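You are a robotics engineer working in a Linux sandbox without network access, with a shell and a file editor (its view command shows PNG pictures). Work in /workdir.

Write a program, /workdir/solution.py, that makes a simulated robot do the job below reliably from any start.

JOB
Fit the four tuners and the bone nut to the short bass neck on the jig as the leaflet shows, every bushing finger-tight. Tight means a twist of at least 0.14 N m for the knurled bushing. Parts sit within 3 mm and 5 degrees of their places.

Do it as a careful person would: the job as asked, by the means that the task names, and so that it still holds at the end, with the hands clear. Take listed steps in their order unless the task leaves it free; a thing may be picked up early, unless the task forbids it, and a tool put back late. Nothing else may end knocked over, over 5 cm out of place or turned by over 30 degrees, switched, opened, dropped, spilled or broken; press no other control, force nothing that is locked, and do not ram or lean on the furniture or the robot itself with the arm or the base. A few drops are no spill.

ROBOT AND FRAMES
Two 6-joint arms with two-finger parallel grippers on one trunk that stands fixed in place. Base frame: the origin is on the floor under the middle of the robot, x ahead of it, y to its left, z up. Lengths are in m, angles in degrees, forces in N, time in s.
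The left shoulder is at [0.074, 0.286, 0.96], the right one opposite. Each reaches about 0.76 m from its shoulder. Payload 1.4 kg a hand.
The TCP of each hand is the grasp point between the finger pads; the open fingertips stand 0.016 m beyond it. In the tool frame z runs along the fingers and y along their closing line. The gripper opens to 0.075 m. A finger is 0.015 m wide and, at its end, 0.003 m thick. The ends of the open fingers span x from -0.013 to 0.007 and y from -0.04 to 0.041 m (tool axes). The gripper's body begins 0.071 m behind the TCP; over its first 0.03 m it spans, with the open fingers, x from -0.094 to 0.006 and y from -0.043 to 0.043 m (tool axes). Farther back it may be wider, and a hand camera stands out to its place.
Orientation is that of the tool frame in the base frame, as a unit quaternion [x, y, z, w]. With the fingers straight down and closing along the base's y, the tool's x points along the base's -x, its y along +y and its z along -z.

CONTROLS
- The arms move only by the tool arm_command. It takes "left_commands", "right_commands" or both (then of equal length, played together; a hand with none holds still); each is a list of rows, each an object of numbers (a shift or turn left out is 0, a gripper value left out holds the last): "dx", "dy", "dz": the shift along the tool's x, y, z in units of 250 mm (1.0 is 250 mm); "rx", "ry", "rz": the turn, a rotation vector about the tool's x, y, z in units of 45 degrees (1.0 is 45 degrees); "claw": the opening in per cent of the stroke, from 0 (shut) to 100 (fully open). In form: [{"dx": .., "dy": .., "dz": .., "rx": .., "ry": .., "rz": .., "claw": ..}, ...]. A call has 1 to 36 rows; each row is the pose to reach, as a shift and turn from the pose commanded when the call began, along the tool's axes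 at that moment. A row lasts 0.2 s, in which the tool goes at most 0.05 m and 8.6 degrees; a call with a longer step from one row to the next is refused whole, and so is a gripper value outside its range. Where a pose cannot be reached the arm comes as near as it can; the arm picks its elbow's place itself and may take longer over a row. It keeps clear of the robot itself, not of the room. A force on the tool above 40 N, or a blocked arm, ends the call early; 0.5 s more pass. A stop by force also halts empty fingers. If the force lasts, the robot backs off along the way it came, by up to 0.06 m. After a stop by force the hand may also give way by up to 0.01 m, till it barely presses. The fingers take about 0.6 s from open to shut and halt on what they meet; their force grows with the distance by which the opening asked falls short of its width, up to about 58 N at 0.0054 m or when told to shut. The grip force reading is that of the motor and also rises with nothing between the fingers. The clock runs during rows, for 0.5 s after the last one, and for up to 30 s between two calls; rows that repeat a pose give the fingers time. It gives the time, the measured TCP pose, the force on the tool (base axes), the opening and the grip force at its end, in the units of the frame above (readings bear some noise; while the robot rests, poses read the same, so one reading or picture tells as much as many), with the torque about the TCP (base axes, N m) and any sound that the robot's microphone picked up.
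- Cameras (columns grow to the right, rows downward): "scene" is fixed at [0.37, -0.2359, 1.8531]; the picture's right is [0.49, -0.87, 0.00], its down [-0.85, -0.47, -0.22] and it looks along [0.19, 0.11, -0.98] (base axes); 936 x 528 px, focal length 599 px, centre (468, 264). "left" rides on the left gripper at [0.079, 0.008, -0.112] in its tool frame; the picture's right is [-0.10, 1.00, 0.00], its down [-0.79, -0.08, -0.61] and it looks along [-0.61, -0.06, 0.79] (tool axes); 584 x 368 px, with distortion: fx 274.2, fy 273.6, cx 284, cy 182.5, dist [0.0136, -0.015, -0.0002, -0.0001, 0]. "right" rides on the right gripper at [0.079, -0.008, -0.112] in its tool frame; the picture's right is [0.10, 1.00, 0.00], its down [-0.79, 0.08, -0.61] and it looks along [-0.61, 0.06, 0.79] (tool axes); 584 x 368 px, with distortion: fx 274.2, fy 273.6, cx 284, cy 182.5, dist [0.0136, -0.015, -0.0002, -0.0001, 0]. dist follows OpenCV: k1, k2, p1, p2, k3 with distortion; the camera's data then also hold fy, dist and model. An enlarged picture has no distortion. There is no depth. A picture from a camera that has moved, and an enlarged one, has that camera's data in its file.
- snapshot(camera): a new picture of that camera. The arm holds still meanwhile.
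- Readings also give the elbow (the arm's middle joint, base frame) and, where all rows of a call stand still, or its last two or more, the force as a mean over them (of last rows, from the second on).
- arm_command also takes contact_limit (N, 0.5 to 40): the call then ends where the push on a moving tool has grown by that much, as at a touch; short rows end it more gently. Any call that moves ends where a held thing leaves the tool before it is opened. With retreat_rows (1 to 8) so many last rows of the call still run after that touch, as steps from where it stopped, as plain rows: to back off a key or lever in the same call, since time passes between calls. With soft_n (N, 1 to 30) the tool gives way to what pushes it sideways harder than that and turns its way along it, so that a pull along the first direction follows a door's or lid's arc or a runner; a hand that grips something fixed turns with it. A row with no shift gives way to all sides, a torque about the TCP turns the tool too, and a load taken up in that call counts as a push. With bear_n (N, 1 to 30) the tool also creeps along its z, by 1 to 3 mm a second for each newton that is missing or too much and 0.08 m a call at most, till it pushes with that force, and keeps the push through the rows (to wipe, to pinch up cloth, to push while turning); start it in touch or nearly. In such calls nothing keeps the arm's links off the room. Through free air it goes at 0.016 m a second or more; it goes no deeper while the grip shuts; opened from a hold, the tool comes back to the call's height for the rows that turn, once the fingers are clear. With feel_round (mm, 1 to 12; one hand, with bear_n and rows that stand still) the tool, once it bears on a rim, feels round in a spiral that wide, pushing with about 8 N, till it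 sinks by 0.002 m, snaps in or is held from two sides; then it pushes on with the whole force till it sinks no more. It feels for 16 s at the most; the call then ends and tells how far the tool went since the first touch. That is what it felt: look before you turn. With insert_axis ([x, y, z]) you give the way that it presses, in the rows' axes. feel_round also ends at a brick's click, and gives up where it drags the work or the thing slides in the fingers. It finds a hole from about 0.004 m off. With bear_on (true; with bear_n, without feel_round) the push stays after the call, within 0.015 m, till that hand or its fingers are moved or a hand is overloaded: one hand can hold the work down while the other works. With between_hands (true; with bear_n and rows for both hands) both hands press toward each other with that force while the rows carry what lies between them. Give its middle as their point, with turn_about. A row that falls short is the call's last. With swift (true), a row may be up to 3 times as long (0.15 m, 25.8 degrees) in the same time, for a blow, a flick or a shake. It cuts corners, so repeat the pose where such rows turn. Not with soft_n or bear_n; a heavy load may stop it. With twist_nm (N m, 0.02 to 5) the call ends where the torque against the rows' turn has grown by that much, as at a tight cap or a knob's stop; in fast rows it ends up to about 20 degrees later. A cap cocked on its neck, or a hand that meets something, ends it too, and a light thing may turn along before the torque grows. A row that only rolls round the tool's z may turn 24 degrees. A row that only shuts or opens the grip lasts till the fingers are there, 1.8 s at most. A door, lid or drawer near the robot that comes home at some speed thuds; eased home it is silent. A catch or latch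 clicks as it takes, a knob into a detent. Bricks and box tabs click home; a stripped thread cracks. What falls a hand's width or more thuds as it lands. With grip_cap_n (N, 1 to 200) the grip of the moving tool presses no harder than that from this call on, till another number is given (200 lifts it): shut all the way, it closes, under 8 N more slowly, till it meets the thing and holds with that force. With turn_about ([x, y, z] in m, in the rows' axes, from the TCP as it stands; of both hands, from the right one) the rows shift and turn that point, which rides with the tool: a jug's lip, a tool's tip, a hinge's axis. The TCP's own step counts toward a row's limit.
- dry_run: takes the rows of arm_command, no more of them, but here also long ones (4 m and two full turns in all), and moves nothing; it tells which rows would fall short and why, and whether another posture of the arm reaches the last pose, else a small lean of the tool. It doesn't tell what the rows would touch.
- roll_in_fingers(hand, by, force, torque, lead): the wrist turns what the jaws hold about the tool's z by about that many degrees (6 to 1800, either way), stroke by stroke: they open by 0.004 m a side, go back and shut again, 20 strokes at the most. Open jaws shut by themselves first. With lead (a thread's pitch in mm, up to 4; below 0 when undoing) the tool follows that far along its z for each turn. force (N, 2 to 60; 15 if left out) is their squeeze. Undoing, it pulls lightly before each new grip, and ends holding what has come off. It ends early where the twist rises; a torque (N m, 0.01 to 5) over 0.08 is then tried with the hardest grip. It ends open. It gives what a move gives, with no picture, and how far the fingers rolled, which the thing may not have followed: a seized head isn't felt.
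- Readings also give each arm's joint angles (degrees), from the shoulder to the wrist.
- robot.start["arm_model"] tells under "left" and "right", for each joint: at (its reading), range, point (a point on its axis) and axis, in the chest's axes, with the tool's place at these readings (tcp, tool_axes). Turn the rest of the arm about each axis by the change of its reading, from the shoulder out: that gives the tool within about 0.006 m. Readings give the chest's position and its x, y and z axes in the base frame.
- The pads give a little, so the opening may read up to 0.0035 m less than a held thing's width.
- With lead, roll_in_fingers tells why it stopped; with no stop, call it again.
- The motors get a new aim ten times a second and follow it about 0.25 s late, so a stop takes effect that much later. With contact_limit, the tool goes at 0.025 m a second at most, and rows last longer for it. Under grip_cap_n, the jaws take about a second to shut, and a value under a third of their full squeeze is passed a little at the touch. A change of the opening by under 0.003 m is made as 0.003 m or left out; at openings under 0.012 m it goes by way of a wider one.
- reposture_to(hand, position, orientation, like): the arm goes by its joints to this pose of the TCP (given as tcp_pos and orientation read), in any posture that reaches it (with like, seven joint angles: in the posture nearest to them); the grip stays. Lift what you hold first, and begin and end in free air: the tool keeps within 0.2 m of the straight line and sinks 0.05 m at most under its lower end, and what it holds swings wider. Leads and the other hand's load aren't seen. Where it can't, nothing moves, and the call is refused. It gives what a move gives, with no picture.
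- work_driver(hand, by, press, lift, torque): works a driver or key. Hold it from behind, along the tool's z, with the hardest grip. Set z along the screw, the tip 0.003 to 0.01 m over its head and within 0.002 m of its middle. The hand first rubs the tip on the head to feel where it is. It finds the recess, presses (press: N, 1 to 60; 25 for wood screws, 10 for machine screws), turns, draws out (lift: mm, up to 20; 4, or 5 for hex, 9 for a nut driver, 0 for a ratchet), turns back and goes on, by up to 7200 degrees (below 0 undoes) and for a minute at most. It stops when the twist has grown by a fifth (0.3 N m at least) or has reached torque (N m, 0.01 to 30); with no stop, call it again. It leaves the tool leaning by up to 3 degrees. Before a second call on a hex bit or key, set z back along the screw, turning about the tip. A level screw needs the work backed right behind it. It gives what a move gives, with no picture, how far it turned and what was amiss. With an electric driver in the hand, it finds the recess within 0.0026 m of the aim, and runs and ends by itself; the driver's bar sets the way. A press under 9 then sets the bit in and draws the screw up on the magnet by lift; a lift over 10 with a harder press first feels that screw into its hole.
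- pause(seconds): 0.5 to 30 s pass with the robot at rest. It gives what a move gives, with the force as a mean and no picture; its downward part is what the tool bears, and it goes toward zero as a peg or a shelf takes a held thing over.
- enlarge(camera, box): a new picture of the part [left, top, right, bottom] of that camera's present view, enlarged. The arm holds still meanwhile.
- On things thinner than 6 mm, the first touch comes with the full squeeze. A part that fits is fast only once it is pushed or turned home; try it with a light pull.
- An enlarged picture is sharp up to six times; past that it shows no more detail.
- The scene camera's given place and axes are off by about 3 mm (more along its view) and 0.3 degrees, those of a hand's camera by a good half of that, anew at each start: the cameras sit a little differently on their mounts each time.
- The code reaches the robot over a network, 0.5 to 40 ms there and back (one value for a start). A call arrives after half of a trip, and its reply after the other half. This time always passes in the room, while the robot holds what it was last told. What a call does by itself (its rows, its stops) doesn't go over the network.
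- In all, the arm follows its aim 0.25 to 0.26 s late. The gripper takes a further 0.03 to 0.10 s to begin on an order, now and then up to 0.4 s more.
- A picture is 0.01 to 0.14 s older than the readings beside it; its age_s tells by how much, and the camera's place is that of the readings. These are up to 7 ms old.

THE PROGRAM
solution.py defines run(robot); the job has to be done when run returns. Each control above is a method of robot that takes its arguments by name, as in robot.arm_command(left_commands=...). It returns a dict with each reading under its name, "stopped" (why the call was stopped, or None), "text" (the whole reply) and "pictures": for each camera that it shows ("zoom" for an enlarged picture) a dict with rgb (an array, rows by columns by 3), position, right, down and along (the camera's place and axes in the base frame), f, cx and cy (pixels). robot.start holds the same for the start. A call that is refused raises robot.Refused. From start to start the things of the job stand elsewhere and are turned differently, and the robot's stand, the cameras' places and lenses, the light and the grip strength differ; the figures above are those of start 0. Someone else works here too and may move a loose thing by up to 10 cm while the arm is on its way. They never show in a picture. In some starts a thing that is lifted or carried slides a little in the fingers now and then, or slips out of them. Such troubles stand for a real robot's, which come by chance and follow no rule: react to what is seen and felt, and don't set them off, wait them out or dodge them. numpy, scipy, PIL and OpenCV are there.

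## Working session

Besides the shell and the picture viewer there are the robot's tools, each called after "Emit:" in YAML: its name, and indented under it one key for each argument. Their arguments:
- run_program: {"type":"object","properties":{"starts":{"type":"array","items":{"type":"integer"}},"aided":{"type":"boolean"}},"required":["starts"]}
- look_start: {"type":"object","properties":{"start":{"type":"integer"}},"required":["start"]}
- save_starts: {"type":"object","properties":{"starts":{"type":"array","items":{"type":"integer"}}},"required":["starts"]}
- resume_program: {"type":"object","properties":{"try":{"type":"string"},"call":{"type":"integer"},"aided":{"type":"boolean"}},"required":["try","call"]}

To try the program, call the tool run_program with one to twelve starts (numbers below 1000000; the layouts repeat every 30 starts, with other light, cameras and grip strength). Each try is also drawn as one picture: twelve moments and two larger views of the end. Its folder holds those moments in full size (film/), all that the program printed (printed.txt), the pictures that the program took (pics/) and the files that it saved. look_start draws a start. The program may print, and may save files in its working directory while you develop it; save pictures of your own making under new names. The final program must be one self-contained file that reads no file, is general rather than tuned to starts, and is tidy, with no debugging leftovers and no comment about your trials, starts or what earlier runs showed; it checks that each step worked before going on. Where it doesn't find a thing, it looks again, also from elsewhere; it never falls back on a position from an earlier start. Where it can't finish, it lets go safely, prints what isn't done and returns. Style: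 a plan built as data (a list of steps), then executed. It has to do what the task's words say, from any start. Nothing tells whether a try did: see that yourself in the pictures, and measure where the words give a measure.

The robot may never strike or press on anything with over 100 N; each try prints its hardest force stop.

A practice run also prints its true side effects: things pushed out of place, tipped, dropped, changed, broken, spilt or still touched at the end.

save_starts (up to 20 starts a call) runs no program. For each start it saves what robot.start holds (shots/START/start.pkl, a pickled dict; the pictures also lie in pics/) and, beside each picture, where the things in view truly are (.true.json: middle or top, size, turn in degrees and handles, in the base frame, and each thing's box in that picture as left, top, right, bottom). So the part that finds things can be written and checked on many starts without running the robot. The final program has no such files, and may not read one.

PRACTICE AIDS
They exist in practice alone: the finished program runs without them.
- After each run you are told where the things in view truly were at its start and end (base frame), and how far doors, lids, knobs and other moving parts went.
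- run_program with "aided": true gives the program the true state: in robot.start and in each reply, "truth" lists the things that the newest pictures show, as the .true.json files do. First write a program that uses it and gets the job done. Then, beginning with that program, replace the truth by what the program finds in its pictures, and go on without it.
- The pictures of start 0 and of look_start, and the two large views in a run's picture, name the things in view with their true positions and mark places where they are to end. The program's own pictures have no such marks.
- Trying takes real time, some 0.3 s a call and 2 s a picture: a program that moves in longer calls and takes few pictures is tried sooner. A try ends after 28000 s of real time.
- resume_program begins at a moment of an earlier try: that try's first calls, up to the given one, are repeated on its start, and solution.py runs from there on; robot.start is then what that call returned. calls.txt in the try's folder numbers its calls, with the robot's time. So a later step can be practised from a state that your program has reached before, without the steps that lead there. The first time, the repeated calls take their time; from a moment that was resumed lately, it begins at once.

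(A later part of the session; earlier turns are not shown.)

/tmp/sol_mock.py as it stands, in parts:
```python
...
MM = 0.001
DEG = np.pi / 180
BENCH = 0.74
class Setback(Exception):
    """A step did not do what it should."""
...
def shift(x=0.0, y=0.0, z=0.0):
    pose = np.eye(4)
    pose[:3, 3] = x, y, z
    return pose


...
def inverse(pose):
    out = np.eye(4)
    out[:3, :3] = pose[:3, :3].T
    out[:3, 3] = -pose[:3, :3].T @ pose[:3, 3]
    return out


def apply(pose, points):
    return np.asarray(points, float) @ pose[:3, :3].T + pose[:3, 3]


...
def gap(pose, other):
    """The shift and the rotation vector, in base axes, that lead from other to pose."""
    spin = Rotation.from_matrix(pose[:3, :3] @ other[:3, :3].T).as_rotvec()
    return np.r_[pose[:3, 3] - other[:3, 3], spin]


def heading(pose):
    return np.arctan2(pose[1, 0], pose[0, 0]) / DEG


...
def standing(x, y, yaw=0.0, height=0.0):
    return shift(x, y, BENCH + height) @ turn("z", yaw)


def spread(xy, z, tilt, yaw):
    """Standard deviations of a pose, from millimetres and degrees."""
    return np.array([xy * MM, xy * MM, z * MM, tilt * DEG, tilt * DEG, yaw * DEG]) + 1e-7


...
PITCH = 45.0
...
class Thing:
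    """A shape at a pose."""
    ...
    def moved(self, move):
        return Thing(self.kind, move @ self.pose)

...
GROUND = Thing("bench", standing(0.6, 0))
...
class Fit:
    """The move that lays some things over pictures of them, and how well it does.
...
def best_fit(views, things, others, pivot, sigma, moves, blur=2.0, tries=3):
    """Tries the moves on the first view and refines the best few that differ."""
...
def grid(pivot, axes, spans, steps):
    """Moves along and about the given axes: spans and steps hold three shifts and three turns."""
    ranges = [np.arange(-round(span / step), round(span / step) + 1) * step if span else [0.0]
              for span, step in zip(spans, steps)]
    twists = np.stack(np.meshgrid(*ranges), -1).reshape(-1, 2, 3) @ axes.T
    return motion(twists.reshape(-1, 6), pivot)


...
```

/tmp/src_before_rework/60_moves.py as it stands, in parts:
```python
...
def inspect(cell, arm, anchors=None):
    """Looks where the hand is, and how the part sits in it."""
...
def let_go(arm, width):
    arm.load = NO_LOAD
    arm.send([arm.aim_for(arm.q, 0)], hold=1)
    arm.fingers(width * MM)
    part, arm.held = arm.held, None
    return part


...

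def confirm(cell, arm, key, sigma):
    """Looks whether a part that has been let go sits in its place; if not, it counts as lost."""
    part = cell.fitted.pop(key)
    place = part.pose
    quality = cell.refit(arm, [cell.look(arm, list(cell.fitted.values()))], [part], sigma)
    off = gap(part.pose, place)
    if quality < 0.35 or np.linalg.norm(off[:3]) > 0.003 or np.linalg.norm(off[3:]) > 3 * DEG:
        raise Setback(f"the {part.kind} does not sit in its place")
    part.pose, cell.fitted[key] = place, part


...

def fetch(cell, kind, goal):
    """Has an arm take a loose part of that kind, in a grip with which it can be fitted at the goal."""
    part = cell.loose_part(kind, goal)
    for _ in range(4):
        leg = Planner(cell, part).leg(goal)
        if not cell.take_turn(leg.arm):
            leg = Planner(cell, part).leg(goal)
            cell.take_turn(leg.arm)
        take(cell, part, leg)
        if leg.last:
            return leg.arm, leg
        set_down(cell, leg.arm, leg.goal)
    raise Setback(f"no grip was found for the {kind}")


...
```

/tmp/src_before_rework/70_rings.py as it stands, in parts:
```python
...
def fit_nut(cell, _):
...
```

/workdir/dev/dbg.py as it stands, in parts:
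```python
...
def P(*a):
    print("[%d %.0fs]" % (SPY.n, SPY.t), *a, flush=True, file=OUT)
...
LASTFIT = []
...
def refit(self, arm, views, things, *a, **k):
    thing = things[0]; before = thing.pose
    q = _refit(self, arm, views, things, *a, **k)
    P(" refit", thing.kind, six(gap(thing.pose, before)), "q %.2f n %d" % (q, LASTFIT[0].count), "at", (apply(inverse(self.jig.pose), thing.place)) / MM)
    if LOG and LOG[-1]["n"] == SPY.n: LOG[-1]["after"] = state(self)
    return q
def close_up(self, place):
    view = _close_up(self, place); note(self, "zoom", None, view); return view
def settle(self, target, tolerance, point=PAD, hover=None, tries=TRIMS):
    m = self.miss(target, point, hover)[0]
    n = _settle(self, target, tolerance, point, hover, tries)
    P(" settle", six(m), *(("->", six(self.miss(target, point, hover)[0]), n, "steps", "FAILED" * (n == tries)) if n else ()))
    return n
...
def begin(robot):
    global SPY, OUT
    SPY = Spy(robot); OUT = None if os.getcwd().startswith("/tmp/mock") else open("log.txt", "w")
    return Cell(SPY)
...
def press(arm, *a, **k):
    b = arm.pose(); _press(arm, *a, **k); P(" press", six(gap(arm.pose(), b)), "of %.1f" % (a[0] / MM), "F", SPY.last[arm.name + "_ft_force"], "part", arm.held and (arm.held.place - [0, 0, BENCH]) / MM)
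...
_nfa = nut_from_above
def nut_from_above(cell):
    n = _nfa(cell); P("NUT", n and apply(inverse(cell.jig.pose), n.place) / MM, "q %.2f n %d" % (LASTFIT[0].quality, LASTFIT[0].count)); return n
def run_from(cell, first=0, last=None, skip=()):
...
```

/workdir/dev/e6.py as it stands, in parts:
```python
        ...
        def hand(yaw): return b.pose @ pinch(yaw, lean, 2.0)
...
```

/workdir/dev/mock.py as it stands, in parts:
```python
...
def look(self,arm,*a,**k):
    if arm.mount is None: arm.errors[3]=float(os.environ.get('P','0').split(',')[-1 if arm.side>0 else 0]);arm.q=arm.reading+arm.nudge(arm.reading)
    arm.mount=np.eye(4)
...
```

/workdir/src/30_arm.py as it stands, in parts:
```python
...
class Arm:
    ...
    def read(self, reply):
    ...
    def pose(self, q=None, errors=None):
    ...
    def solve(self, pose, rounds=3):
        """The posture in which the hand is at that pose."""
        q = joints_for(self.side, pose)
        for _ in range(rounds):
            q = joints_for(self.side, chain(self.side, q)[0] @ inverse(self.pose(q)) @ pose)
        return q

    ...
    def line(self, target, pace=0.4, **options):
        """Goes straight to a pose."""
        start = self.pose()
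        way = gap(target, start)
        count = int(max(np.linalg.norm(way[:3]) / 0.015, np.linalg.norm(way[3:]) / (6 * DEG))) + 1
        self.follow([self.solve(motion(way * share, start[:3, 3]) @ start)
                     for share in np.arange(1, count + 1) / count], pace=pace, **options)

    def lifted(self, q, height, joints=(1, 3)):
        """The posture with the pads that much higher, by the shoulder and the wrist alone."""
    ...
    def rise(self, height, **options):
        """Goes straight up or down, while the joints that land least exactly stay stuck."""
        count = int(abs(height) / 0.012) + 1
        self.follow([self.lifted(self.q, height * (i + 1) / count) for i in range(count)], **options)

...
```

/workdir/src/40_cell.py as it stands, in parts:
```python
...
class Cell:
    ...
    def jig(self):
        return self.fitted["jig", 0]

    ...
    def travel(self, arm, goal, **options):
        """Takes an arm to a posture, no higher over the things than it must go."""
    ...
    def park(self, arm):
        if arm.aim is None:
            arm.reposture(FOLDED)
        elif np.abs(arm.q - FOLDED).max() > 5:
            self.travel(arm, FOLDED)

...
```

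```bash
cd /workdir; cat src/65_neck* src/70_rings* src/90_plan*
```

```text
# ---------------------------------------------------------------- the neck

NECK_MIDDLE = np.array([NECK_AXIS - 1, -297.0, 16.0]) * MM
HEAD_MIDDLE = np.array([0.0, -1.5 * PITCH, HEAD_BACK]) * MM
OVER_TIPS, OVER_THREADS = ((BOARD + top - CORK_TOP - HEAD_BACK) * MM for top in (POST_TOP, THREAD_TOP))


def neck_pinch(y, cant, lean):
    """The hand's pose on the neck, in its frame, and the width between the pads (mm).

    The closing line is canted, so that the far pad bears on the fretboard's edge and the near
    pad under the round back; the hand leans along the neck.
    """
    c, s = np.cos(cant * DEG), np.sin(cant * DEG)
    width = half_width(y) * c + (FRETBOARD - SLOT_FLOOR) * s + np.hypot(half_width(y) * c, 22 * s)
    edge = shift((NECK_AXIS + half_width(y)) * MM, y * MM, FRETBOARD * MM) @ turn("y", -cant)
    depth = 6 + 0.4 * max(0, 20 - cant)
    return edge @ shift(-width / 2 * MM) @ pinch(np.copysign(90, lean), abs(lean), -depth), width


def neck_over(seat, height, roll=0.0, pitch=0.0):
    """The neck with its head that high over the seat, and rolled and pitched about the head."""
    return seat @ shift(*HEAD_MIDDLE) @ shift(z=height) @ turn("y", -roll) @ turn("x", pitch) @ shift(*-HEAD_MIDDLE)


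def neck_leg(cell, neck, seat):
    """The best grip for the neck; where the arm falls short, the neck is carried rolled a little."""
    around, own = cell.relief(0.003, neck), Relief([neck], 0.004)
    best = Leg(np.inf)
    for arm, y, cant, lean in itertools.product(cell.arms, range(-330, -265, 15), range(0, 29, 2), range(-45, 50, 10)):
        grip, width = neck_pinch(y, cant, lean)
        hand, skin = neck.pose @ grip, hand_skin(round(width + 10) * MM)
        cost = ((y - NECK_MIDDLE[1] / MM) / 30) ** 2 + (cant / 22) ** 2 + (lean / 50) ** 2
        if cost > best.cost or cost + strain(arm, hand) >= best.cost:
            continue
        if around.headroom(apply(hand, skin)) < MM or own.headroom(apply(hand, skin[skin[:, 2] < -0.05])) < MM:
            continue
        cost += strain(arm, hand) + strain(arm, shift(z=0.07) @ hand)
        for roll in range(0, 15, 2):
            hands = [neck_over(seat, height, roll) @ grip for height in (OVER_TIPS + 0.01, OVER_THREADS * (roll > 2))]
            total = cost + (roll / 6) ** 2 + sum(strain(arm, hand) for hand in hands) / 2
            if total < best.cost and around.headroom(apply(hands[1], skin)) > MM:
                best = Leg(total, arm, Hold(width - 0.5, width + 12, width + 14, 200), grip, seat, roll)
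    if best.cost == np.inf:
        raise Setback("no arm can take the neck to the jig")
    return best


def take_neck(cell, neck, leg):
    arm, inward = leg.arm, leg.grip[:3, 2] * [1, 0, 1]

    def short_of_grip(distance):
        return neck.pose @ shift(*(-distance * inward / np.linalg.norm(inward))) @ leg.grip

    cell.travel(arm, arm.solve(short_of_grip(0.05)), width=leg.hold.opening * MM)
    if cell.refit(arm, [cell.look(arm)], [neck], spread(1, 0, 0, 0.2)) < 0.3:
        raise Setback("the neck is not where it was")
    arm.line(short_of_grip(0.025))
    arm.settle(short_of_grip(0.025), spread(2, 3, 2, 2))
    arm.line(short_of_grip(0.003))
    cell.look(arm)
    arm.settle(short_of_grip(0), spread(1.5, 1, 1.5, 1.2))
    arm.fingers(0, 6, grip_cap_n=200)
    if abs(arm.width / MM - leg.hold.width + 1) > 4:
        raise Setback("the fingers missed the neck")
    cell.loose.remove(neck)
    arm.hold(neck, MASS["neck"], NECK_MIDDLE)


def inspect_neck(cell, arm, sigma=spread(1, 1.5, 1, 0.4)):
    """Looks how the neck lies in the fingers, and tells how high its head is over its seat."""
    views = [cell.look(arm), cell.close_up(apply(arm.held.pose, HEAD_MIDDLE))]
    if cell.refit(arm, views, [arm.held], sigma) < 0.3:
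        raise Setback("the neck is not seen in the fingers")
    return apply(arm.held.pose, HEAD_MIDDLE)[2] - BENCH - (CORK_TOP + HEAD_BACK) * MM


def thread_neck(cell, arm, leg):
    """Starts the head's holes on the four posts."""
    for _ in range(4):
        for wider in (1, 1.1, 1.2, 1.4, 1.6):
            inspect_neck(cell, arm)
            entry = neck_over(leg.goal, OVER_TIPS, leg.tilt, 1.0) @ inverse(arm.grip)
            if not arm.settle(entry, wider * spread(0.9, 5, 1.5, 0.5), apply(arm.grip, HEAD_MIDDLE), 0.01, 5):
                break
        arm.press(apply(arm.held.pose, HEAD_MIDDLE)[2] - apply(entry @ arm.grip, HEAD_MIDDLE)[2] + 0.013)
        if inspect_neck(cell, arm) < OVER_TIPS - 0.005:
            return
        arm.rise(0.02)
    raise Setback("the neck does not go over the posts")


def leave_neck(arm, leg):
    """Opens the fingers and draws them off the neck the way they came."""
    inward = arm.pose()[:3, 2] * [1, 0, 1]
    let_go(arm, leg.hold.release)
    arm.line(shift(*(-0.05 * inward / np.linalg.norm(inward))) @ arm.pose())


def fit_neck(cell, _):
    seat = cell.jig.pose @ shift(z=CORK_TOP * MM)
    neck = cell.loose_part("neck", seat)
    leg = neck_leg(cell, neck, seat)
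    if not cell.take_turn(leg.arm):
        leg = neck_leg(cell, neck, seat)
        cell.take_turn(leg.arm)
    arm, lying = leg.arm, neck.pose
    take_neck(cell, neck, leg)
    for height in (0.025, CORK_TOP * MM + OVER_TIPS + 0.02):
        arm.line(shift(z=height) @ lying @ inverse(arm.grip))
        inspect_neck(cell, arm, spread(2, 3, 3, 1))
    arm.line(neck_over(seat, OVER_TIPS + 0.022, leg.tilt, 1.0) @ inverse(arm.grip))
    thread_neck(cell, arm, leg)
    if leg.tilt <= 2:
        arm.rise(-inspect_neck(cell, arm), pace=0.2)
        inspect_neck(cell, arm)
    leave_neck(arm, leg)
    neck.pose, cell.fitted["neck", 0] = seat, neck
    with contextlib.suppress(Setback):
        cell.look(arm)
# ---------------------------------------------------------------- washers, bushings and the nut

FACE, TIPS, THREADS = CORK_TOP + HEAD_FACE, BOARD + POST_TOP, BOARD + THREAD_TOP
BUSHING_START, BUSHING_HOME = THREADS - 2.5, FACE + WASHER_THICK
KNURL, TIGHT = HOLDS["bushing"][0], 0.14


def thread_on(cell, kind, index, height):
    """Takes a ring and lowers it over a post, down to that height."""
    arm, leg = fetch(cell, kind, on_post(cell, index, height))
    insert(cell, arm, leg, (TIPS - height) * MM, 0.006, spread(0.9, 3.5, 2.5, 4))
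    arm.settle(hand_for(arm, leg, (THREADS - height) * MM), spread(0.7, 4, 3, 5), arm.grip[:3, 3], 0.004, 3)
    arm.press(over_goal(arm, leg), 0.002)
    return leg


def fit_washer(cell, index):
    leg = thread_on(cell, "washer", index, FACE + 5)
    leave_fitted(cell, leg, index, on_post(cell, index, FACE), 0.03)
    confirm(cell, leg.arm, ("washer", index), spread(0.3, 4, 1, 0))


def fit_bushing(cell, index):
    leg = thread_on(cell, "bushing", index, BUSHING_START)
    leave_fitted(cell, leg, index, on_post(cell, index, BUSHING_START), 0.025)
    confirm(cell, leg.arm, ("bushing", index), spread(0.3, 4, 1, 0))


def sweep(cell, arm, bushing):
    """The lean and the headings of the widest clockwise swing round a bushing; it has to begin at ease."""
    costs = np.roll(Planner(cell, bushing).costs(arm, bushing.pose, KNURL, KNURL.release), len(YAWS) // 2, 0)
    swings = [(0, 0, 0, 0)]
    for (lean, *_), column in zip(KNURL.grips, costs.T):
        for free, run in itertools.groupby(zip(YAWS[::-1] - 180, column[::-1]), lambda entry: entry[1] < 3.5):
            run = np.array(list(itertools.dropwhile(lambda entry: entry[1] > 2.7, run)))
            if free and len(run):
                swings.append((len(run) - run[:, 1].mean(), lean, run[0, 0], run[-1, 0]))
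    return max(swings)


class Spanner:
    """Turns a bushing stroke by stroke, with the leaning hand swinging round the post."""

    SHORT = 5

    def __init__(self, cell, index):
        self.cell, self.bushing, self.trim = cell, cell.fitted["bushing", index], np.zeros(3)
        self.home = on_post(cell, index, BUSHING_HOME)
        swings = {arm: sweep(cell, arm, self.bushing) for arm in cell.arms}
        self.arm = max(swings, key=swings.get)
        _, lean, first, last = swings[self.arm]
        self.angle = first - last
        if self.angle < 30:
            raise Setback("no arm has room to turn the bushing")
        self.grips = [pinch(yaw, lean, KNURL.corners[0]) for yaw in np.linspace(first, last, int(self.angle / 7.2) + 2)]

    @property
    def height(self):
        """How high the bushing stands over the washer."""
        return self.bushing.place[2] - self.home[2, 3]

    def look(self):
        anchors = [thing for thing in self.cell.fitted.values() if thing is not self.bushing]
        view = self.cell.look(self.arm, anchors)
        others = anchors + hand_parts(self.arm.pose(), self.arm.width) + [GROUND]
        guesses = [Thing("bushing", shift(z=z) @ self.home) for z in np.arange(0, 0.0075, MM)]
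        fits = {guess: Fit([view], [guess], others, guess.place, spread(0.3, 2, 0.3, 0), (3, 1.5)) for guess in guesses}
        best = max(fits, key=lambda guess: fits[guess].quality)
        if fits[best].quality > 0.35:
            self.bushing.pose = shift(z=best.moved(fits[best].move).place[2] - self.home[2, 3]) @ self.home

    def swing(self, grips, trim=(0, 0, 0), **options):
        self.arm.follow([self.arm.solve(shift(*trim) @ self.bushing.pose @ grip) for grip in grips], **options)

    def straddle(self):
        """Lowers the open fingers round the bushing, in the middle of the swing."""
        arm, grip = self.arm, self.grips[len(self.grips) // 2]
        self.cell.take_turn(arm)
        self.cell.travel(arm, arm.lifted(arm.solve(self.bushing.pose @ grip), 0.028), width=KNURL.release * MM)
        self.look()
        arm.settle(shift(z=0.028) @ self.bushing.pose @ grip, spread(2.5, 10, 2, 3))
        arm.rise(apply(self.bushing.pose @ grip, PAD)[2] + 0.002 - apply(arm.pose(), PAD)[2])

    def swing_back(self):
        """Opens and goes back to the first grip; each miss there trims the swings that follow."""
        turns = [np.linalg.norm(gap(self.bushing.pose @ grip, self.arm.pose())[3:]) for grip in self.grips]
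        grips = self.grips[max(np.argmin(turns) - 1, 0)::-1]
        for _ in range(5):
            self.swing(grips, self.trim, width=KNURL.release * MM, wait=2)
            self.look()
            miss = self.arm.miss(self.bushing.pose @ self.grips[0], PAD)[0][:3]
            near = np.abs(miss).max() < 0.003
            self.trim = np.clip(self.trim + (0.4 if near else 0.8) * miss, -0.01, 0.01)
            if near:
                return
            grips = self.grips[1:3] + self.grips[3::-1]
        raise Setback("the fingers do not get round the bushing")

    def stroke(self, force, length=None):
        """Swings clockwise with that grip; tells the twist felt at the end, or None if the fingers came off."""
        self.swing_back()
        width = (KNURL.width - 7 if force else KNURL.release) * MM
        try:
            self.swing(self.grips[1:length], width=width, wait=3, grip_cap_n=force or KNURL.force)
        except Halt:
            return None
        if force and self.arm.width < (KNURL.width - 3.5) * MM:
            return None
        return self.arm.moment[2] + np.cross(self.arm.pose()[:3, 3] - self.bushing.place, self.arm.force)[2]

    def is_tight(self, idle):
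        """Short strokes with the hardest grip, till the bushing has twice borne the twist or runs freely."""
        twists = []
        while len(twists) < 8:
            twist = self.stroke(200, self.SHORT)
            twists.append(0.6 * TIGHT if twist is None else twist - idle)
            if sum(twist > 1.2 * TIGHT for twist in twists) == 2 or max(twists) < 0.5 * TIGHT:
                break
        return sum(twist > 1.2 * TIGHT for twist in twists) == 2


def tighten(cell, index):
    """Runs a bushing down with long, light strokes and makes it tight with short, hard ones."""
    spanner = Spanner(cell, index)
    spanner.straddle()
    idle, tight = spanner.stroke(0, spanner.SHORT) or 0.0, False
    for _ in range(6 + int(3000 / spanner.angle)):
        free = spanner.stroke(KNURL.force) is not None
        spanner.bushing.pose = shift(z=-min(spanner.angle / 360 * MM, max(spanner.height, 0))) @ spanner.bushing.pose
        tight = (spanner.height < 0.3 * MM or not free) and spanner.is_tight(idle)
        if tight:
            break
    spanner.arm.fingers(KNURL.release * MM)
    spanner.arm.rise(0.028)
    spanner.arm.find_aim()
    spanner.look()
    if not tight or spanner.height > 1.2 * MM:
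        raise Setback("the bushing is not tight on its washer")


def nut_from_above(cell):
    """The nut as the scene camera shows it in or at its slot, measured from the neck."""
    for arm in cell.arms:
        cell.park(arm)
    nut, neck = cell.fitted["nut", 0], cell.fitted["neck", 0]
    view, others = cell.close_up(nut.place), [t for t in cell.things if t not in (nut, neck)] + [GROUND]
    view.pose = inverse(Fit([view], [neck], others + [nut], nut.place, spread(2, 0, 0, 0.5), (10, 6, 3, 2)).move) @ view.pose
    moves = grid(nut.place, nut.pose[:3, :3], (0.012, 0.004, 0, 0, 0, 0), (0.5 * MM,) * 6)
    fit = best_fit([view], [nut], others + [neck], nut.place, spread(6, 0, 0, 2), moves, 2.5)
    return nut.moved(fit.move) if fit.quality > 0.3 else None


def fit_nut(cell, _):
    slot = cell.fitted["neck", 0].pose @ shift(NECK_AXIS * MM, SLOT * MM, SLOT_FLOOR * MM)
    depth, tolerance = (FRETBOARD - SLOT_FLOOR) * MM, np.array([1.0 * MM, 0.4 * MM, 3.5 * MM, 2 * DEG, 2 * DEG, DEG])
    for _ in range(3):
        arm, leg = fetch(cell, "nut", slot)
        insert(cell, arm, leg, depth, depth, tolerance, [2.0] * 6)
        leave_fitted(cell, leg, 0, leg.goal, 0.02)
        nut = nut_from_above(cell)
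        if nut and (np.abs(nut.place - slot[:3, 3])[:2] < (1.9 * MM, 1.3 * MM)).all():
            return
        del cell.fitted["nut", 0]
        if not nut:
            break
        cell.loose.append(nut)
    raise Setback("the nut does not sit in its place")
# ---------------------------------------------------------------- the plan

Step = collections.namedtuple("Step", "name action index")
POSTS = range(4)
PLAN = ([Step(f"tuner {i + 1} in its pocket", fit_tuner, i) for i in POSTS]
        + [Step("the neck over the posts", fit_neck, 0)]
        + [Step(f"washer {i + 1} on its post", fit_washer, i) for i in POSTS]
        + [step for i in POSTS for step in (Step(f"bushing {i + 1} on its post", fit_bushing, i),
                                            Step(f"bushing {i + 1} tight", tighten, i))]
        + [Step("the nut in its slot", fit_nut, 0)])
TRIES = 5


def stand_down(cell, arm):
    """Frees a hand after a setback: what it still holds goes back where it came from."""
    if arm.aim is not None and arm.holding():
        set_down(cell, arm, arm.taken_from)
    elif arm.aim is not None and np.abs(arm.q - FOLDED).max() > 5:
        let_go(arm, min(arm.width / MM + 12, STROKE / MM))
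        arm.rise(0.05)
    if arm.aim is not None:
        arm.find_aim()
    cell.park(arm)


def carry_out(cell, step):
    """Does a step; after each setback the hands are freed and everything is looked for anew."""
    for attempt in range(TRIES):
        try:
            if attempt or not cell.fitted:
                for arm in cell.arms:
                    stand_down(cell, arm)
                cell.survey()
            step.action(cell, step.index)
            return True
        except (Setback, cell.robot.Refused) as trouble:
            print(f"{step.name}: {trouble}")
    return False


def run(robot):
    cell = Cell(robot)
    left = list(itertools.dropwhile(lambda step: carry_out(cell, step), PLAN))
    for arm in cell.arms:
        with contextlib.suppress(Setback, robot.Refused):
            stand_down(cell, arm)
    print("Not done: " + "; ".join(step.name for step in left) if left else "The job is done.")
```

```bash
cd /workdir; cat dev/dbg.py dev/e11.py dev/build.py dev/lib.py dev/show.py; wc -l dev/mock.py; ls; ls dev
```

```text
import pickle, time, copy, os, traceback
np.set_printoptions(linewidth=200, suppress=True, precision=1)
LOG = []
class Spy:
    def __init__(s, robot):
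        s.r, s.n, s.t, s.truth, s.start, s.Refused, s.last = robot, 0, 0.0, None, robot.start, robot.Refused, robot.start
    def __getattr__(s, name):
        def call(**k):
            s.n += 1
            r = getattr(s.r, name)(**k)
            if "time_s" in r: s.t = r["time_s"]; s.last = r
            if r.get("truth"): s.truth = r["truth"]
            t = r.get("text", "")
            if r.get("stopped") or "sound" in t.lower() or "heard" in t.lower():
                P("  !", r.get("stopped"), [l for l in t.split("\n") if "sound" in l.lower() or "heard" in l.lower()])
            return r
        return call
SPY = None
def P(*a):
    print("[%d %.0fs]" % (SPY.n, SPY.t), *a, flush=True, file=OUT)
OUT = None
def six(g): return np.r_[g[:3] / MM, g[3:] / DEG]
def pack(view):
    return dict(jpg=cv2.imencode(".jpg", view.rgb, [1, 95])[1], pose=view.pose.copy(), focal=view.focal, centre=view.centre, bend=view.bend)
def state(cell):
    ids = {id(t): k for k, t in cell.fitted.items()}
    return dict(loose=[(t.kind, t.pose.copy()) for t in cell.loose], fitted={k: t.pose.copy() for k, t in cell.fitted.items()},
        walls=[(t.kind, t.pose.copy()) for t in cell.walls],
        arms=[dict({k: copy.deepcopy(v) for k, v in a.__dict__.items() if k not in ("robot", "held")}, held=a.held and a.held.kind) for a in cell.arms])
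def restore(cell, st):
    cell.loose = [Thing(*t) for t in st["loose"]]; cell.walls = [Thing(*t) for t in st["walls"]]
    cell.fitted = {k: Thing(k[0], p) for k, p in st["fitted"].items()}
    for a, d in zip(cell.arms, st["arms"]):
        a.__dict__.update(copy.deepcopy(d)); a.adrift = d.get("adrift", False)
        if a.held: a.held = Thing(a.held, a.pose() @ a.grip)
def note(cell, tag, arm=None, view=None, **k):
    LOG.append(dict(tag=tag, n=SPY.n, t=SPY.t, arm=arm and arm.name, view=view and pack(view), state=state(cell), truth=SPY.truth, **k))
SENDS = []
def dump(): pickle.dump(LOG, open("log.pkl", "wb")); pickle.dump(SENDS, open("sends.pkl", "wb"))
_send = Arm.send
def send(self, aims, width=None, hold=2, pace=1.0, **k):
    import sys
    d = dict(n=SPY.n + 1, side=self.side, q0=self.q.copy(), r0=self.reading.copy(), aim0=self.aim.copy(), aims=np.array(aims), load=self.load, held=self.held and self.held.kind, by=[sys._getframe(i).f_code.co_name for i in (1, 2, 3)], bias=self.bias.copy(), pace=pace, hold=hold)
    try: _send(self, aims, width, hold, pace, **k)
    except Halt:
        P("  HALT", SPY.last["text"].replace("\n", " | ")[:int(os.environ.get("HL", 260))]); raise
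    SENDS.append(dict(d, q1=self.q.copy(), r1=self.reading.copy(), t=SPY.t, width=self.width, force=SPY.last[self.name + "_ft_force"], moment=SPY.last[self.name + "_moment"]))
Arm.send = send
def resume(robot, table):
    """table: [(run, call)]; picks the entry whose joint readings match the start."""
    cell = begin(robot)
    if os.getcwd().startswith("/tmp/mock"): return None
    import glob
    best = None
    for run, n in table:
        L = pickle.load(open(glob.glob("/workdir/runs/%s*/log.pkl" % run)[0], "rb")); e = [e for e in L if e["n"] == n][-1]
        d = max(np.abs(d["reading"] - a.reading).max() for d, a in zip(e["state"]["arms"], cell.arms)) + abs(e["t"] - robot.start["time_s"])
        if best is None or d < best[0]: best = d, run, n, e
    d, run, n, e = best
    restore(cell, e.get("after", e["state"])); SPY.n = n
    for a in cell.arms: a.read(robot.start)
    cell.scene = View(robot.snapshot(camera="scene")["pictures"]["scene"]); SPY.n += 1
    P("resumed", run, n, "off %.2f" % d); return cell
_look, _refit, _close_up, _settle, _learn = Cell.look, Cell.refit, Cell.close_up, Arm.settle, Arm.learn
_Fit = Fit.__init__
LASTFIT = []
def fit_init(self, *a, **k):
    _Fit(self, *a, **k); LASTFIT[:] = [self]
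Fit.__init__ = fit_init
def look(self, arm, *a, **k):
    before, t0, hv = arm.pose() , time.process_time(), self.hand_view
    seen = []
    self.hand_view = lambda arm: seen.append(hv(arm)) or seen[0]
    try:
        view = _look(self, arm, *a, **k)
    finally:
        del self.hand_view
        f = LASTFIT[0]
        P("look", arm.name[0], six(gap(arm.pose(), before)), "q %.2f n %d cpu %.1f" % (f.quality, f.count, time.process_time() - t0), "el %.0f/%.0f c %.0f" % (arm.reading[2], arm.q[2], (arm.errors[TOOL_SHIFT] - arm.offset_slope @ arm.errors[:6])[0] / MM))
        note(self, "look", arm, seen[0])
    return view
def refit(self, arm, views, things, *a, **k):
    thing = things[0]; before = thing.pose
    q = _refit(self, arm, views, things, *a, **k)
    P(" refit", thing.kind, six(gap(thing.pose, before)), "q %.2f n %d" % (q, LASTFIT[0].count), "at", (apply(inverse(self.jig.pose), thing.place)) / MM)
    if LOG and LOG[-1]["n"] == SPY.n: LOG[-1]["after"] = state(self)
    return q
def close_up(self, place):
    view = _close_up(self, place); note(self, "zoom", None, view); return view
def settle(self, target, tolerance, point=PAD, hover=None, tries=TRIMS):
    m = self.miss(target, point, hover)[0]
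    n = _settle(self, target, tolerance, point, hover, tries)
    P(" settle", six(m), *(("->", six(self.miss(target, point, hover)[0]), n, "steps", "FAILED" * (n == tries)) if n else ()))
    return n
Cell.look, Cell.refit, Cell.close_up, Arm.settle = look, refit, close_up, settle
def begin(robot):
    global SPY, OUT
    SPY = Spy(robot); OUT = None if os.getcwd().startswith("/tmp/mock") else open("log.txt", "w")
    return Cell(SPY)
_leg, _fingers, _press = Planner.leg, Arm.fingers, Arm.press
def leg(self, goal):
    t0 = time.process_time(); l = _leg(self, goal)
    def d(T): return "%.0f,%.0f y%.0f l%.0f" % (T[0, 3] / MM, T[1, 3] / MM, np.arctan2(-T[0, 1], T[1, 1]) / DEG, 180 - slant(T))
    P("LEG", self.part.kind, l.arm.name, d(self.part.pose @ l.grip), "->", d(l.goal @ l.grip), "w", l.hold.width, "tilt", l.tilt, "last" if l.last else "stage", "cost %.1f cpu %.1f" % (l.cost, time.process_time() - t0))
    return l
def fingers(self, width, *a, **k):
    self.mock_width = MOCKW[0]
    _fingers(self, width, *a, **k); P(" fingers %.1f -> %.1f  %.0f N" % (width / MM, self.width / MM, SPY.last[self.name + "_grip_force"]))
def press(arm, *a, **k):
    b = arm.pose(); _press(arm, *a, **k); P(" press", six(gap(arm.pose(), b)), "of %.1f" % (a[0] / MM), "F", SPY.last[arm.name + "_ft_force"], "part", arm.held and (arm.held.place - [0, 0, BENCH]) / MM)
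MOCKW = [0]
_take = take
def take(cell, part, leg):
    MOCKW[0] = leg.hold.width * MM
    return _take(cell, part, leg)
Planner.leg, Arm.fingers, Arm.press = leg, fingers, press

_neck_leg = neck_leg
def neck_leg(cell, neck, seat):
    t0 = time.process_time(); l = _neck_leg(cell, neck, seat); g = l.grip; MOCKW[0] = l.hold.width * MM
    P("LEG neck", l.arm.name, "y %.0f cant %.0f lean %.0f roll %d width %.1f cost %.1f cpu %.1f" % (apply(g, PAD)[1] / MM, np.arctan2(g[0, 2], -g[2, 2]) / DEG, np.arcsin(g[1, 2]) / DEG, l.tilt, l.hold.width, l.cost, time.process_time() - t0))
    return l
_inspect_neck = inspect_neck
def inspect_neck(cell, arm, *a):
    h = _inspect_neck(cell, arm, *a)
    seat = cell.jig.pose @ shift(z=CORK_TOP * MM) @ shift(*HEAD_MIDDLE)
    P("  head", six(gap(arm.held.pose @ shift(*HEAD_MIDDLE), seat)), "w %.1f" % (arm.width / MM), "F", SPY.last[arm.name + "_ft_force"], "lag", arm.aim - arm.reading)
    return h

_stroke, _straddle, _back = Spanner.stroke, Spanner.straddle, Spanner.swing_back
def straddle(self):
    MOCKW[0] = self.arm.mock_width = 0.02
    g = self.grips
    P("SWEEP", self.arm.name, "lean %.0f yaw %.0f..%.0f" % (180 - slant(g[0]), *[np.arctan2(-T[0, 1], T[1, 1]) / DEG for T in (g[0], g[-1])]))
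    _straddle(self)
def swing_back(self):
    n = SPY.n; _back(self); self.m0 = six(self.arm.miss(self.bushing.pose @ self.grips[0], PAD)[0])[:3], (SPY.n - n) // 2
def stroke(self, force, length=None):
    arm = self.arm
    r = _stroke(self, force, length)
    P("STROKE f%d" % force, "short" if length else "long", "w %.1f" % (arm.width / MM), "start", *self.m0, "trim", self.trim / MM, "end", six(arm.miss(self.bushing.pose @ self.grips[:length][-1], PAD)[0])[:3], "h %.1f" % (self.height / MM), "twist", r and "%.2f" % r)
    if os.getcwd().startswith("/tmp/mock") and force == 200 and self.height < 1e-4: return 0.3
    return r
Spanner.stroke, Spanner.straddle, Spanner.swing_back = stroke, straddle, swing_back
_carry_out, _survey, _run = carry_out, Cell.survey, run
def print(*a, flush=False, file=None):
    import builtins
    if file is None and OUT is not None: P("PRINT", *a)
    builtins.print(*a, flush=flush, file=file)
def carry_out(cell, step):
    P("STEP", step.name); note(cell, "step", step=step.name)
    r = _carry_out(cell, step); dump(); return r
def survey(self):
    try: _survey(self)
    finally: P("SURVEY", collections.Counter(t.kind for t in self.loose).most_common())
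Cell.survey = survey
_panorama = Cell.panorama
def panorama(self):
    v = _panorama(self); note(self, "panorama", None, v); return v
Cell.panorama = panorama
_nfa = nut_from_above
def nut_from_above(cell):
    n = _nfa(cell); P("NUT", n and apply(inverse(cell.jig.pose), n.place) / MM, "q %.2f n %d" % (LASTFIT[0].quality, LASTFIT[0].count)); return n
def run_from(cell, first=0, last=None, skip=()):
    try:
        left = list(itertools.dropwhile(lambda step: carry_out(cell, step), [s for s in PLAN[first:last] if s.action not in skip]))
        for arm in cell.arms:
            with contextlib.suppress(Setback, SPY.Refused): stand_down(cell, arm)
        P("LEFT", [s.name for s in left]); note(cell, "end")
    except Exception:
        traceback.print_exc()
    dump()
def run(robot):
    run_from(begin(robot))
def run(robot):
    run_from(begin(robot), skip=(tighten,))
import glob,sys
s=''.join(open(f).read().rstrip('\n')+'\n\n\n' for f in sorted(glob.glob('/workdir/src/*.py')))
for extra in sys.argv[1:]: s+=open(extra).read()+'\n\n'
open('/workdir/solution.py','w').write(s.rstrip('\n')+'\n')
compile(s,'solution.py','exec');print('built',s.count('\n'),'lines')
import glob,pickle,json,time,sys
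for _f in sorted(glob.glob('/workdir/src/*.py')): exec(compile(open(_f).read(),_f,'exec'))
from PIL import Image
from mont import mont
np.set_printoptions(linewidth=200,suppress=True,precision=2)
def truth(s): return json.load(open(f'/workdir/shots/{s}/pics/000_scene.true.json'))['things']
def overlay(view,things,others=(),k=1,crop=None,flip=False,spacing=4):
    im=view.rgb.clip(0,255).astype(np.uint8)
    im=cv2.resize(im,None,fx=k,fy=k,interpolation=cv2.INTER_CUBIC)
    e=Edges(view,list(things),list(others),spacing)
    if len(e.points):
        f,c=e.offsets(np.eye(4),2)
        for p,ff,cc in zip(view.project(e.points),f,c):
            col=(0,255,0) if cc>0.3 and abs(ff)<1 else (255,0,0) if cc>0.3 else (0,80,255)
            x,y=int(p[0]*k),int(p[1]*k); im[max(y-(k>1),0):y+1,max(x-(k>1),0):x+1]=col
    if crop is not None: im=im[crop[1]*k:crop[3]*k,crop[0]*k:crop[2]*k]
    return np.ascontiguousarray(im[::-1,::-1] if flip else im)
def flat(view,z,x0,x1,y0,y1,res):
    X,Y=np.meshgrid(np.arange(x1,x0,-res),np.arange(y1,y0,-res),indexing='ij')
    return view.colours(view.project(np.stack([X,Y,np.full_like(X,z)],-1)),0.3).astype(np.uint8)
def from_truth(T):
    out=[]
    for t in T:
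        c=t['centre'];n=t['name'];y=t['yaw']
        if n=='short bass neck': out.append(Thing('neck',standing(c[0],c[1],y+90)@shift(0.0175,0.2645)))
        if n=='bass tuner': out.append(Thing('tuner',standing(c[0],c[1],y+90)@shift(-0.0205)))
        if n=='washer': out.append(Thing('washer',standing(c[0],c[1],0,0.015)))
        if n=='knurled bushing': out.append(Thing('bushing',standing(c[0],c[1])))
        if n=='bone nut': out.append(Thing('nut',standing(c[0],c[1],y+90)))
    w=[t for t in out if t.kind=='washer']
    out.append(Thing('rest',standing(*w[0].place[:2],np.degrees(np.arctan2(*(w[0].place-w[-1].place)[[1,0]]))-90)))
    return out
BENCHT=Thing('bench',standing(0.6,0))
def unpack(d):
    v=View.__new__(View);v.rgb=cv2.imdecode(d['jpg'],1);v.size=np.array(v.rgb.shape[1::-1]);v.focal,v.centre,v.bend,v.pose,v.blurred=d['focal'],d['centre'],d['bend'],d['pose'].copy(),{}
    return v
def cell_of(st):
    c=Cell.__new__(Cell);c.loose=[Thing(*t) for t in st['loose']];c.walls=[Thing(*t) for t in st['walls']];c.fitted={k:Thing(k[0],p) for k,p in st['fitted'].items()};c.arms=[]
    for d in st['arms']:
        a=Arm.__new__(Arm);a.__dict__.update(d);c.arms.append(a)
        if a.held: a.held=Thing(a.held,a.pose()@a.grip)
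    return c
def log(run): return pickle.load(open(glob.glob(f'/workdir/runs/{run}*/log.pkl')[0],'rb'))
def shown(e,k=1,crop=None,bare=False):
    c=cell_of(e.get('after',e['state']));v=unpack(e['view']);T=c.things+[a.held for a in c.arms if a.held]
    for a in c.arms:
        if a.name==e['arm']: v.pose=a.pose()@a.mount
        if a.mount is not None: T+=hand_parts(a.pose(),a.width)
    return overlay(v,[] if bare else T,[GROUND],k,crop,bool(e['arm']))
"""show.py RUN cols k crop|- bare calls..."""
from lib import *
L=log(sys.argv[1]);cols=int(sys.argv[2]);k=int(sys.argv[3]);crop=None if sys.argv[4]=='-' else list(map(int,sys.argv[4].split(',')));want=list(map(int,sys.argv[6:]))
E=[e for e in L if e['view'] and e['n'] in want]
mont([shown(e,k,crop if e['arm'] else None,int(sys.argv[5])) if e['arm'] else cv2.resize(shown(e,1,None,int(sys.argv[5])),(584,330)) for e in E],'/tmp/a.png',cols,labels=[str(e['n']) for e in E])
46 dev/mock.py
dev
pics
runs
shots
solution.py
src
start0
base.py
build.py
collect_old.py
common.py
dbg.py
e1.py
e10.py
e11.py
e12.py
e13.py
e2.py
e3.py
e4.py
e5.py
e6.py
e7.py
e8.py
e9.py
fit60.pkl
hdr.py
kin.py
layouts.pkl
lib.py
looks24.pkl
looks26.pkl
mklay.py
mock.py
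mont.py
pshape.py
replay.py
show.py
sweep_029_start11.pkl
sweep_030_start4.pkl
sweep_030_start5.pkl
t1.py
t10.py
t11.py
t12.py
t13.py
t14.py
t15.py
t16.py
t17.py
t18.py
t19.py
t2.py
t20.py
t21.py
t22.py
t23.py
t24.py
t25.py
t26.py
t27.py
t28.py
t29.py
t3.py
t30.py
t31.py
t32.py
t33.py
t34.py
t35.py
t36.py
t37.py
t38.py
t39.py
t4.py
t40.py
t41.py
t42.py
t5.py
t50.py
t51.py
t52.py
t53.py
t54.py
t55.py
t56.py
t57.py
t58.py
t59.py
t6.py
t60.py
t61.py
t62.py
t63.py
t64.py
t65.py
t66.py
t67.py
t7.py
t8.py
t9.py
```

```bash
cd /workdir; cp -r src /tmp/src_0 && python - <<'E'
import re
def sub(f,a,b):
    s=open(f).read(); assert s.count(a)==1,(f,a,s.count(a)); open(f,'w').write(s.replace(a,b))
f='src/60_moves.py'
s=open(f).read()
a=s.index('def confirm('); b=s.index('def fetch(')
s=s[:a]+'''def from_above(cell, part, anchor):
    """The part as the scene camera shows it at or near its place, measured from the anchor."""
    for arm in cell.arms:
        cell.park(arm)
    view, others = cell.close_up(part.place), [t for t in cell.things if t not in (part, anchor)] + [GROUND]
    fit = Fit([view], [anchor], others + [part], part.place, spread(2, 0, 0, 0.5), (10, 6, 3, 2))
    view.pose = inverse(fit.move) @ view.pose
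    moves = grid(part.place, part.pose[:3, :3], (0.012, 0.004, 0, 0, 0, 0), (0.5 * MM,) * 6)
    fit = best_fit([view], [part], others + [anchor], part.place, spread(6, 0, 0, 2), moves, 2.5)
    return part.moved(fit.move) if fit.quality > 0.3 else None


def confirm(cell, arm, key, sigma):
    """Looks whether a part that has been let go sits in its place; if not, it counts as lost."""
    part = cell.fitted[key]
    place, anchors = part.pose, [thing for thing in cell.fitted.values() if thing is not part]

    def near(pose):
        off = gap(pose, place)
        return np.hypot(*off[:2]) < 3 * MM and abs(off[2]) < 3 * sigma[2] and np.linalg.norm(off[3:]) < 4 * DEG

    with contextlib.suppress(Setback):
        seen = cell.refit(arm, [cell.look(arm, anchors)], [part], sigma) > 0.35 and near(part.pose)
        part.pose = place
        if seen:
            return
    seen = from_above(cell, part, cell.fitted.get(("neck", 0), cell.jig))
    if not (seen and near(seen.pose)):
        del cell.fitted[key]
        raise Setback(f"the {part.kind} does not sit in its place")


def withdraw(arm):
    """Draws the open fingers back along themselves, and lifts the hand."""
    arm.line(arm.pose() @ shift(z=-0.02))
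    arm.rise(0.03)


def set_down(cell, arm, goal):
    """Puts the held part down, upright, at a free place."""
    cell.travel(arm, arm.lifted(arm.solve(goal @ inverse(arm.grip)), 0.02))
    with contextlib.suppress(Setback):
        inspect(cell, arm)
    arm.settle(goal @ inverse(arm.grip), spread(1.5, 15, 2, 4), arm.grip[:3, 3], 0.015, 5)
    arm.press(arm.held.place[2] - goal[2, 3], 0.002)
    part = let_go(arm, arm.width / MM + 16)
    part.pose = standing(*part.place[:2], heading(part.pose), goal[2, 3] - BENCH)
    cell.loose.append(part)
    withdraw(arm)


'''+s[b:]
open(f,'w').write(s)
f='src/70_rings.py'
s=open(f).read()
a=s.index('def nut_from_above('); b=s.index('def fit_nut(')
s=s[:a]+s[b:]
s=s.replace('nut = nut_from_above(cell)','nut = from_above(cell, cell.fitted["nut", 0], cell.fitted["neck", 0])')
s=s.replace('("washer", index), spread(0.3, 4, 1, 0))','("washer", index), spread(1, 3, 1, 0))')
s=s.replace('("bushing", index), spread(0.3, 4, 1, 0))','("bushing", index), spread(1, 2, 1, 0))')
s=s.replace('spread(0.3, 2, 0.3, 0), (3, 1.5))','spread(0.6, 2, 0.3, 0), (3, 1.5))')
open(f,'w').write(s)
sub('src/90_plan.py','        arm.rise(0.05)\n','        withdraw(arm)\n')
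f='dev/dbg.py'
s=open(f).read()
a=s.index('_nfa = '); b=s.index('def run_from(')
s=s[:a]+'''_nfa = from_above
def from_above(cell, part, anchor):
    n = _nfa(cell, part, anchor); P("ABOVE", part.kind, n and apply(inverse(cell.jig.pose), n.place) / MM, "q %.2f n %d" % (LASTFIT[0].quality, LASTFIT[0].count)); return n
'''+s[b:]
open(f,'w').write(s)
E
cat dev/mock.py; ls runs | tail -20
```

```text
"""Kinematic mock: perfect looks, ideal friction. usage: mock.py start..."""
import sys,pickle,os,numpy as np,time
G={'__name__':'sol'};exec(compile(open(os.environ.get('SOL','/workdir/solution.py')).read(),'/workdir/solution.py','exec'),G)
globals().update({k:v for k,v in G.items() if not k.startswith('__')})
class Robot:
    Refused=RuntimeError
    def __init__(s,n):
        s.start=pickle.load(open(f'/workdir/shots/{n}/start.pkl','rb'));s.r=dict(s.start,stopped=None,text='');s.aim={};s.t=0;s.n=n
    def put(s,h,q):
        side=1 if h=='right' else -1
        s.r[h+'_joint angles']=np.insert(q,2,0);s.r[h+'_tcp_pos']=chain(side,q)[0][:3,3];s.r['time_s']=s.t
    def reposture_to(s,hand,like,**k):
        s.aim[hand]=np.delete(like,2);s.put(hand,s.aim[hand]);s.t+=2;return dict(s.r)
    def arm_command(s,**k):
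        for h in('left','right'):
            rows=k.get(h+'_commands')
            if not rows: continue
            assert len(rows)<=36
            side=1 if h=='right' else -1;T0=chain(side,s.aim[h])[0];q=np.delete(s.r[h+'_joint angles'],2);A=[a for a in CELL[0].arms if a.name==h][0]
            prev=np.zeros(6)
            for r in rows:
                cur=np.array([r[a] for a in('dx','dy','dz','rx','ry','rz')]);assert np.linalg.norm((cur-prev)[:3])*.25<.05;prev=cur
                T=T0@motion(np.array([r[a] for a in('dx','dy','dz','rx','ry','rz')])*np.repeat([.25,45*DEG],3),np.zeros(3))
                aim=s.aim[h]=joints_for(side,T);s.t+=.2
                for _ in range(2): q=np.clip(q,aim-A.lead(q,1),aim-A.lead(q,-1))
                if 'claw' in r: s.r[h+'_grip_width']=max(r['claw']*.00075,getattr(A,'mock_width',0))
            s.put(h,q)
        s.t+=.5;return dict(s.r)
    def pause(s,seconds): s.t+=seconds;return dict(s.r)
CELL=[]
def survey(self):
    CELL[:]=[self]
    for a in self.arms: self.park(a)
    if self.walls: return
    L=pickle.load(open(f'/workdir/dev/layouts.pkl','rb'))[self.robot.r.n if hasattr(self.robot.r,'n') else self.robot.n]
    self.loose=[Thing(*t) for t in L if t[0]!='jig'];self.fitted['jig',0]=[Thing(*t) for t in L if t[0]=='jig'][0]
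    rightmost=min(t.skin()[:,1].min() for t in self.things)
    self.walls=[Thing('rear',self.jig.pose),Thing('side',standing(self.jig.place[0],rightmost-.05))]
def look(self,arm,*a,**k):
    if arm.mount is None: arm.errors[3]=float(os.environ.get('P','0').split(',')[-1 if arm.side>0 else 0]);arm.q=arm.reading+arm.nudge(arm.reading)
    arm.mount=np.eye(4)
Cell.survey=survey;Cell.look=look;Cell.refit=lambda *a,**k:0.9;Cell.close_up=lambda *a:None;Spanner.look=lambda s:None;G["nut_from_above"]=lambda c:c.fitted["nut",0]
if os.path.exists('/workdir/dev/mock_extra.py'): exec(open('/workdir/dev/mock_extra.py').read())
os.makedirs('/tmp/mock',exist_ok=True);os.chdir('/tmp/mock')
for n in sys.argv[1:]:
    t0=time.time();R=Robot(int(n));G['run'](R);print('mock',n,'sim %.0f s, cpu %.0f s'%(R.t,time.time()-t0))
024_start3
024_start9
025_start3
026_start0
026_start10
026_start11
026_start4
026_start5
026_start6
026_start7
026_start8
027_start4
028_start4
029_start11
029_start4
030_start4
030_start5
031_start11
031_start4
031_start5
```

```bash
cd /workdir; sed -i 's/G\["nut_from_above"\]=lambda c:c.fitted\["nut",0\]/G["from_above"]=lambda c,p,a:p/' dev/mock.py
cat > dev/e14.py <<'E'
_confirm = confirm
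def confirm(cell, arm, key, sigma):
    _confirm(cell, arm, key, sigma)
    if key in (("tuner", 3), ("washer", 3), ("bushing", 2)):
        from_above(cell, cell.fitted[key], cell.fitted.get(("neck", 0), cell.jig))
    if key in (("tuner", 1), ("washer", 1), ("bushing", 1)):
        P("  expect nothing:")
        from_above(cell, Thing(key[0], cell.fitted[key].pose @ shift(y=-PITCH * MM) if key[0] != "tuner" else shift(y=-PITCH * MM) @ cell.fitted[key].pose), cell.fitted.get(("neck", 0), cell.jig))
def run(robot):
    run_from(begin(robot), skip=(tighten,))
E
python dev/build.py dev/dbg.py dev/e14.py; awk 'length>120{print FILENAME": "FNR}' src/*.py; timeout 300 python dev/mock.py 0 | tail -5
```

```text
built 2002 lines
src/20_vision.py: 226
src/30_arm.py: 354
src/50_grips.py: 140
src/60_moves.py: 37
[248 515s]  press [ -2.8  -1.7 -14.7  -0.6   1.1  -0. ] of 10.9 F [-0.2, -0.4, -0.2] part [695.4 -14.5  44. ]
[250 517s]  fingers 18.0 -> 18.0  0 N
[253 521s]  fingers 30.0 -> 30.0  0 N
[256 530s] LEFT []
mock 0 sim 530 s, cpu 83 s
```

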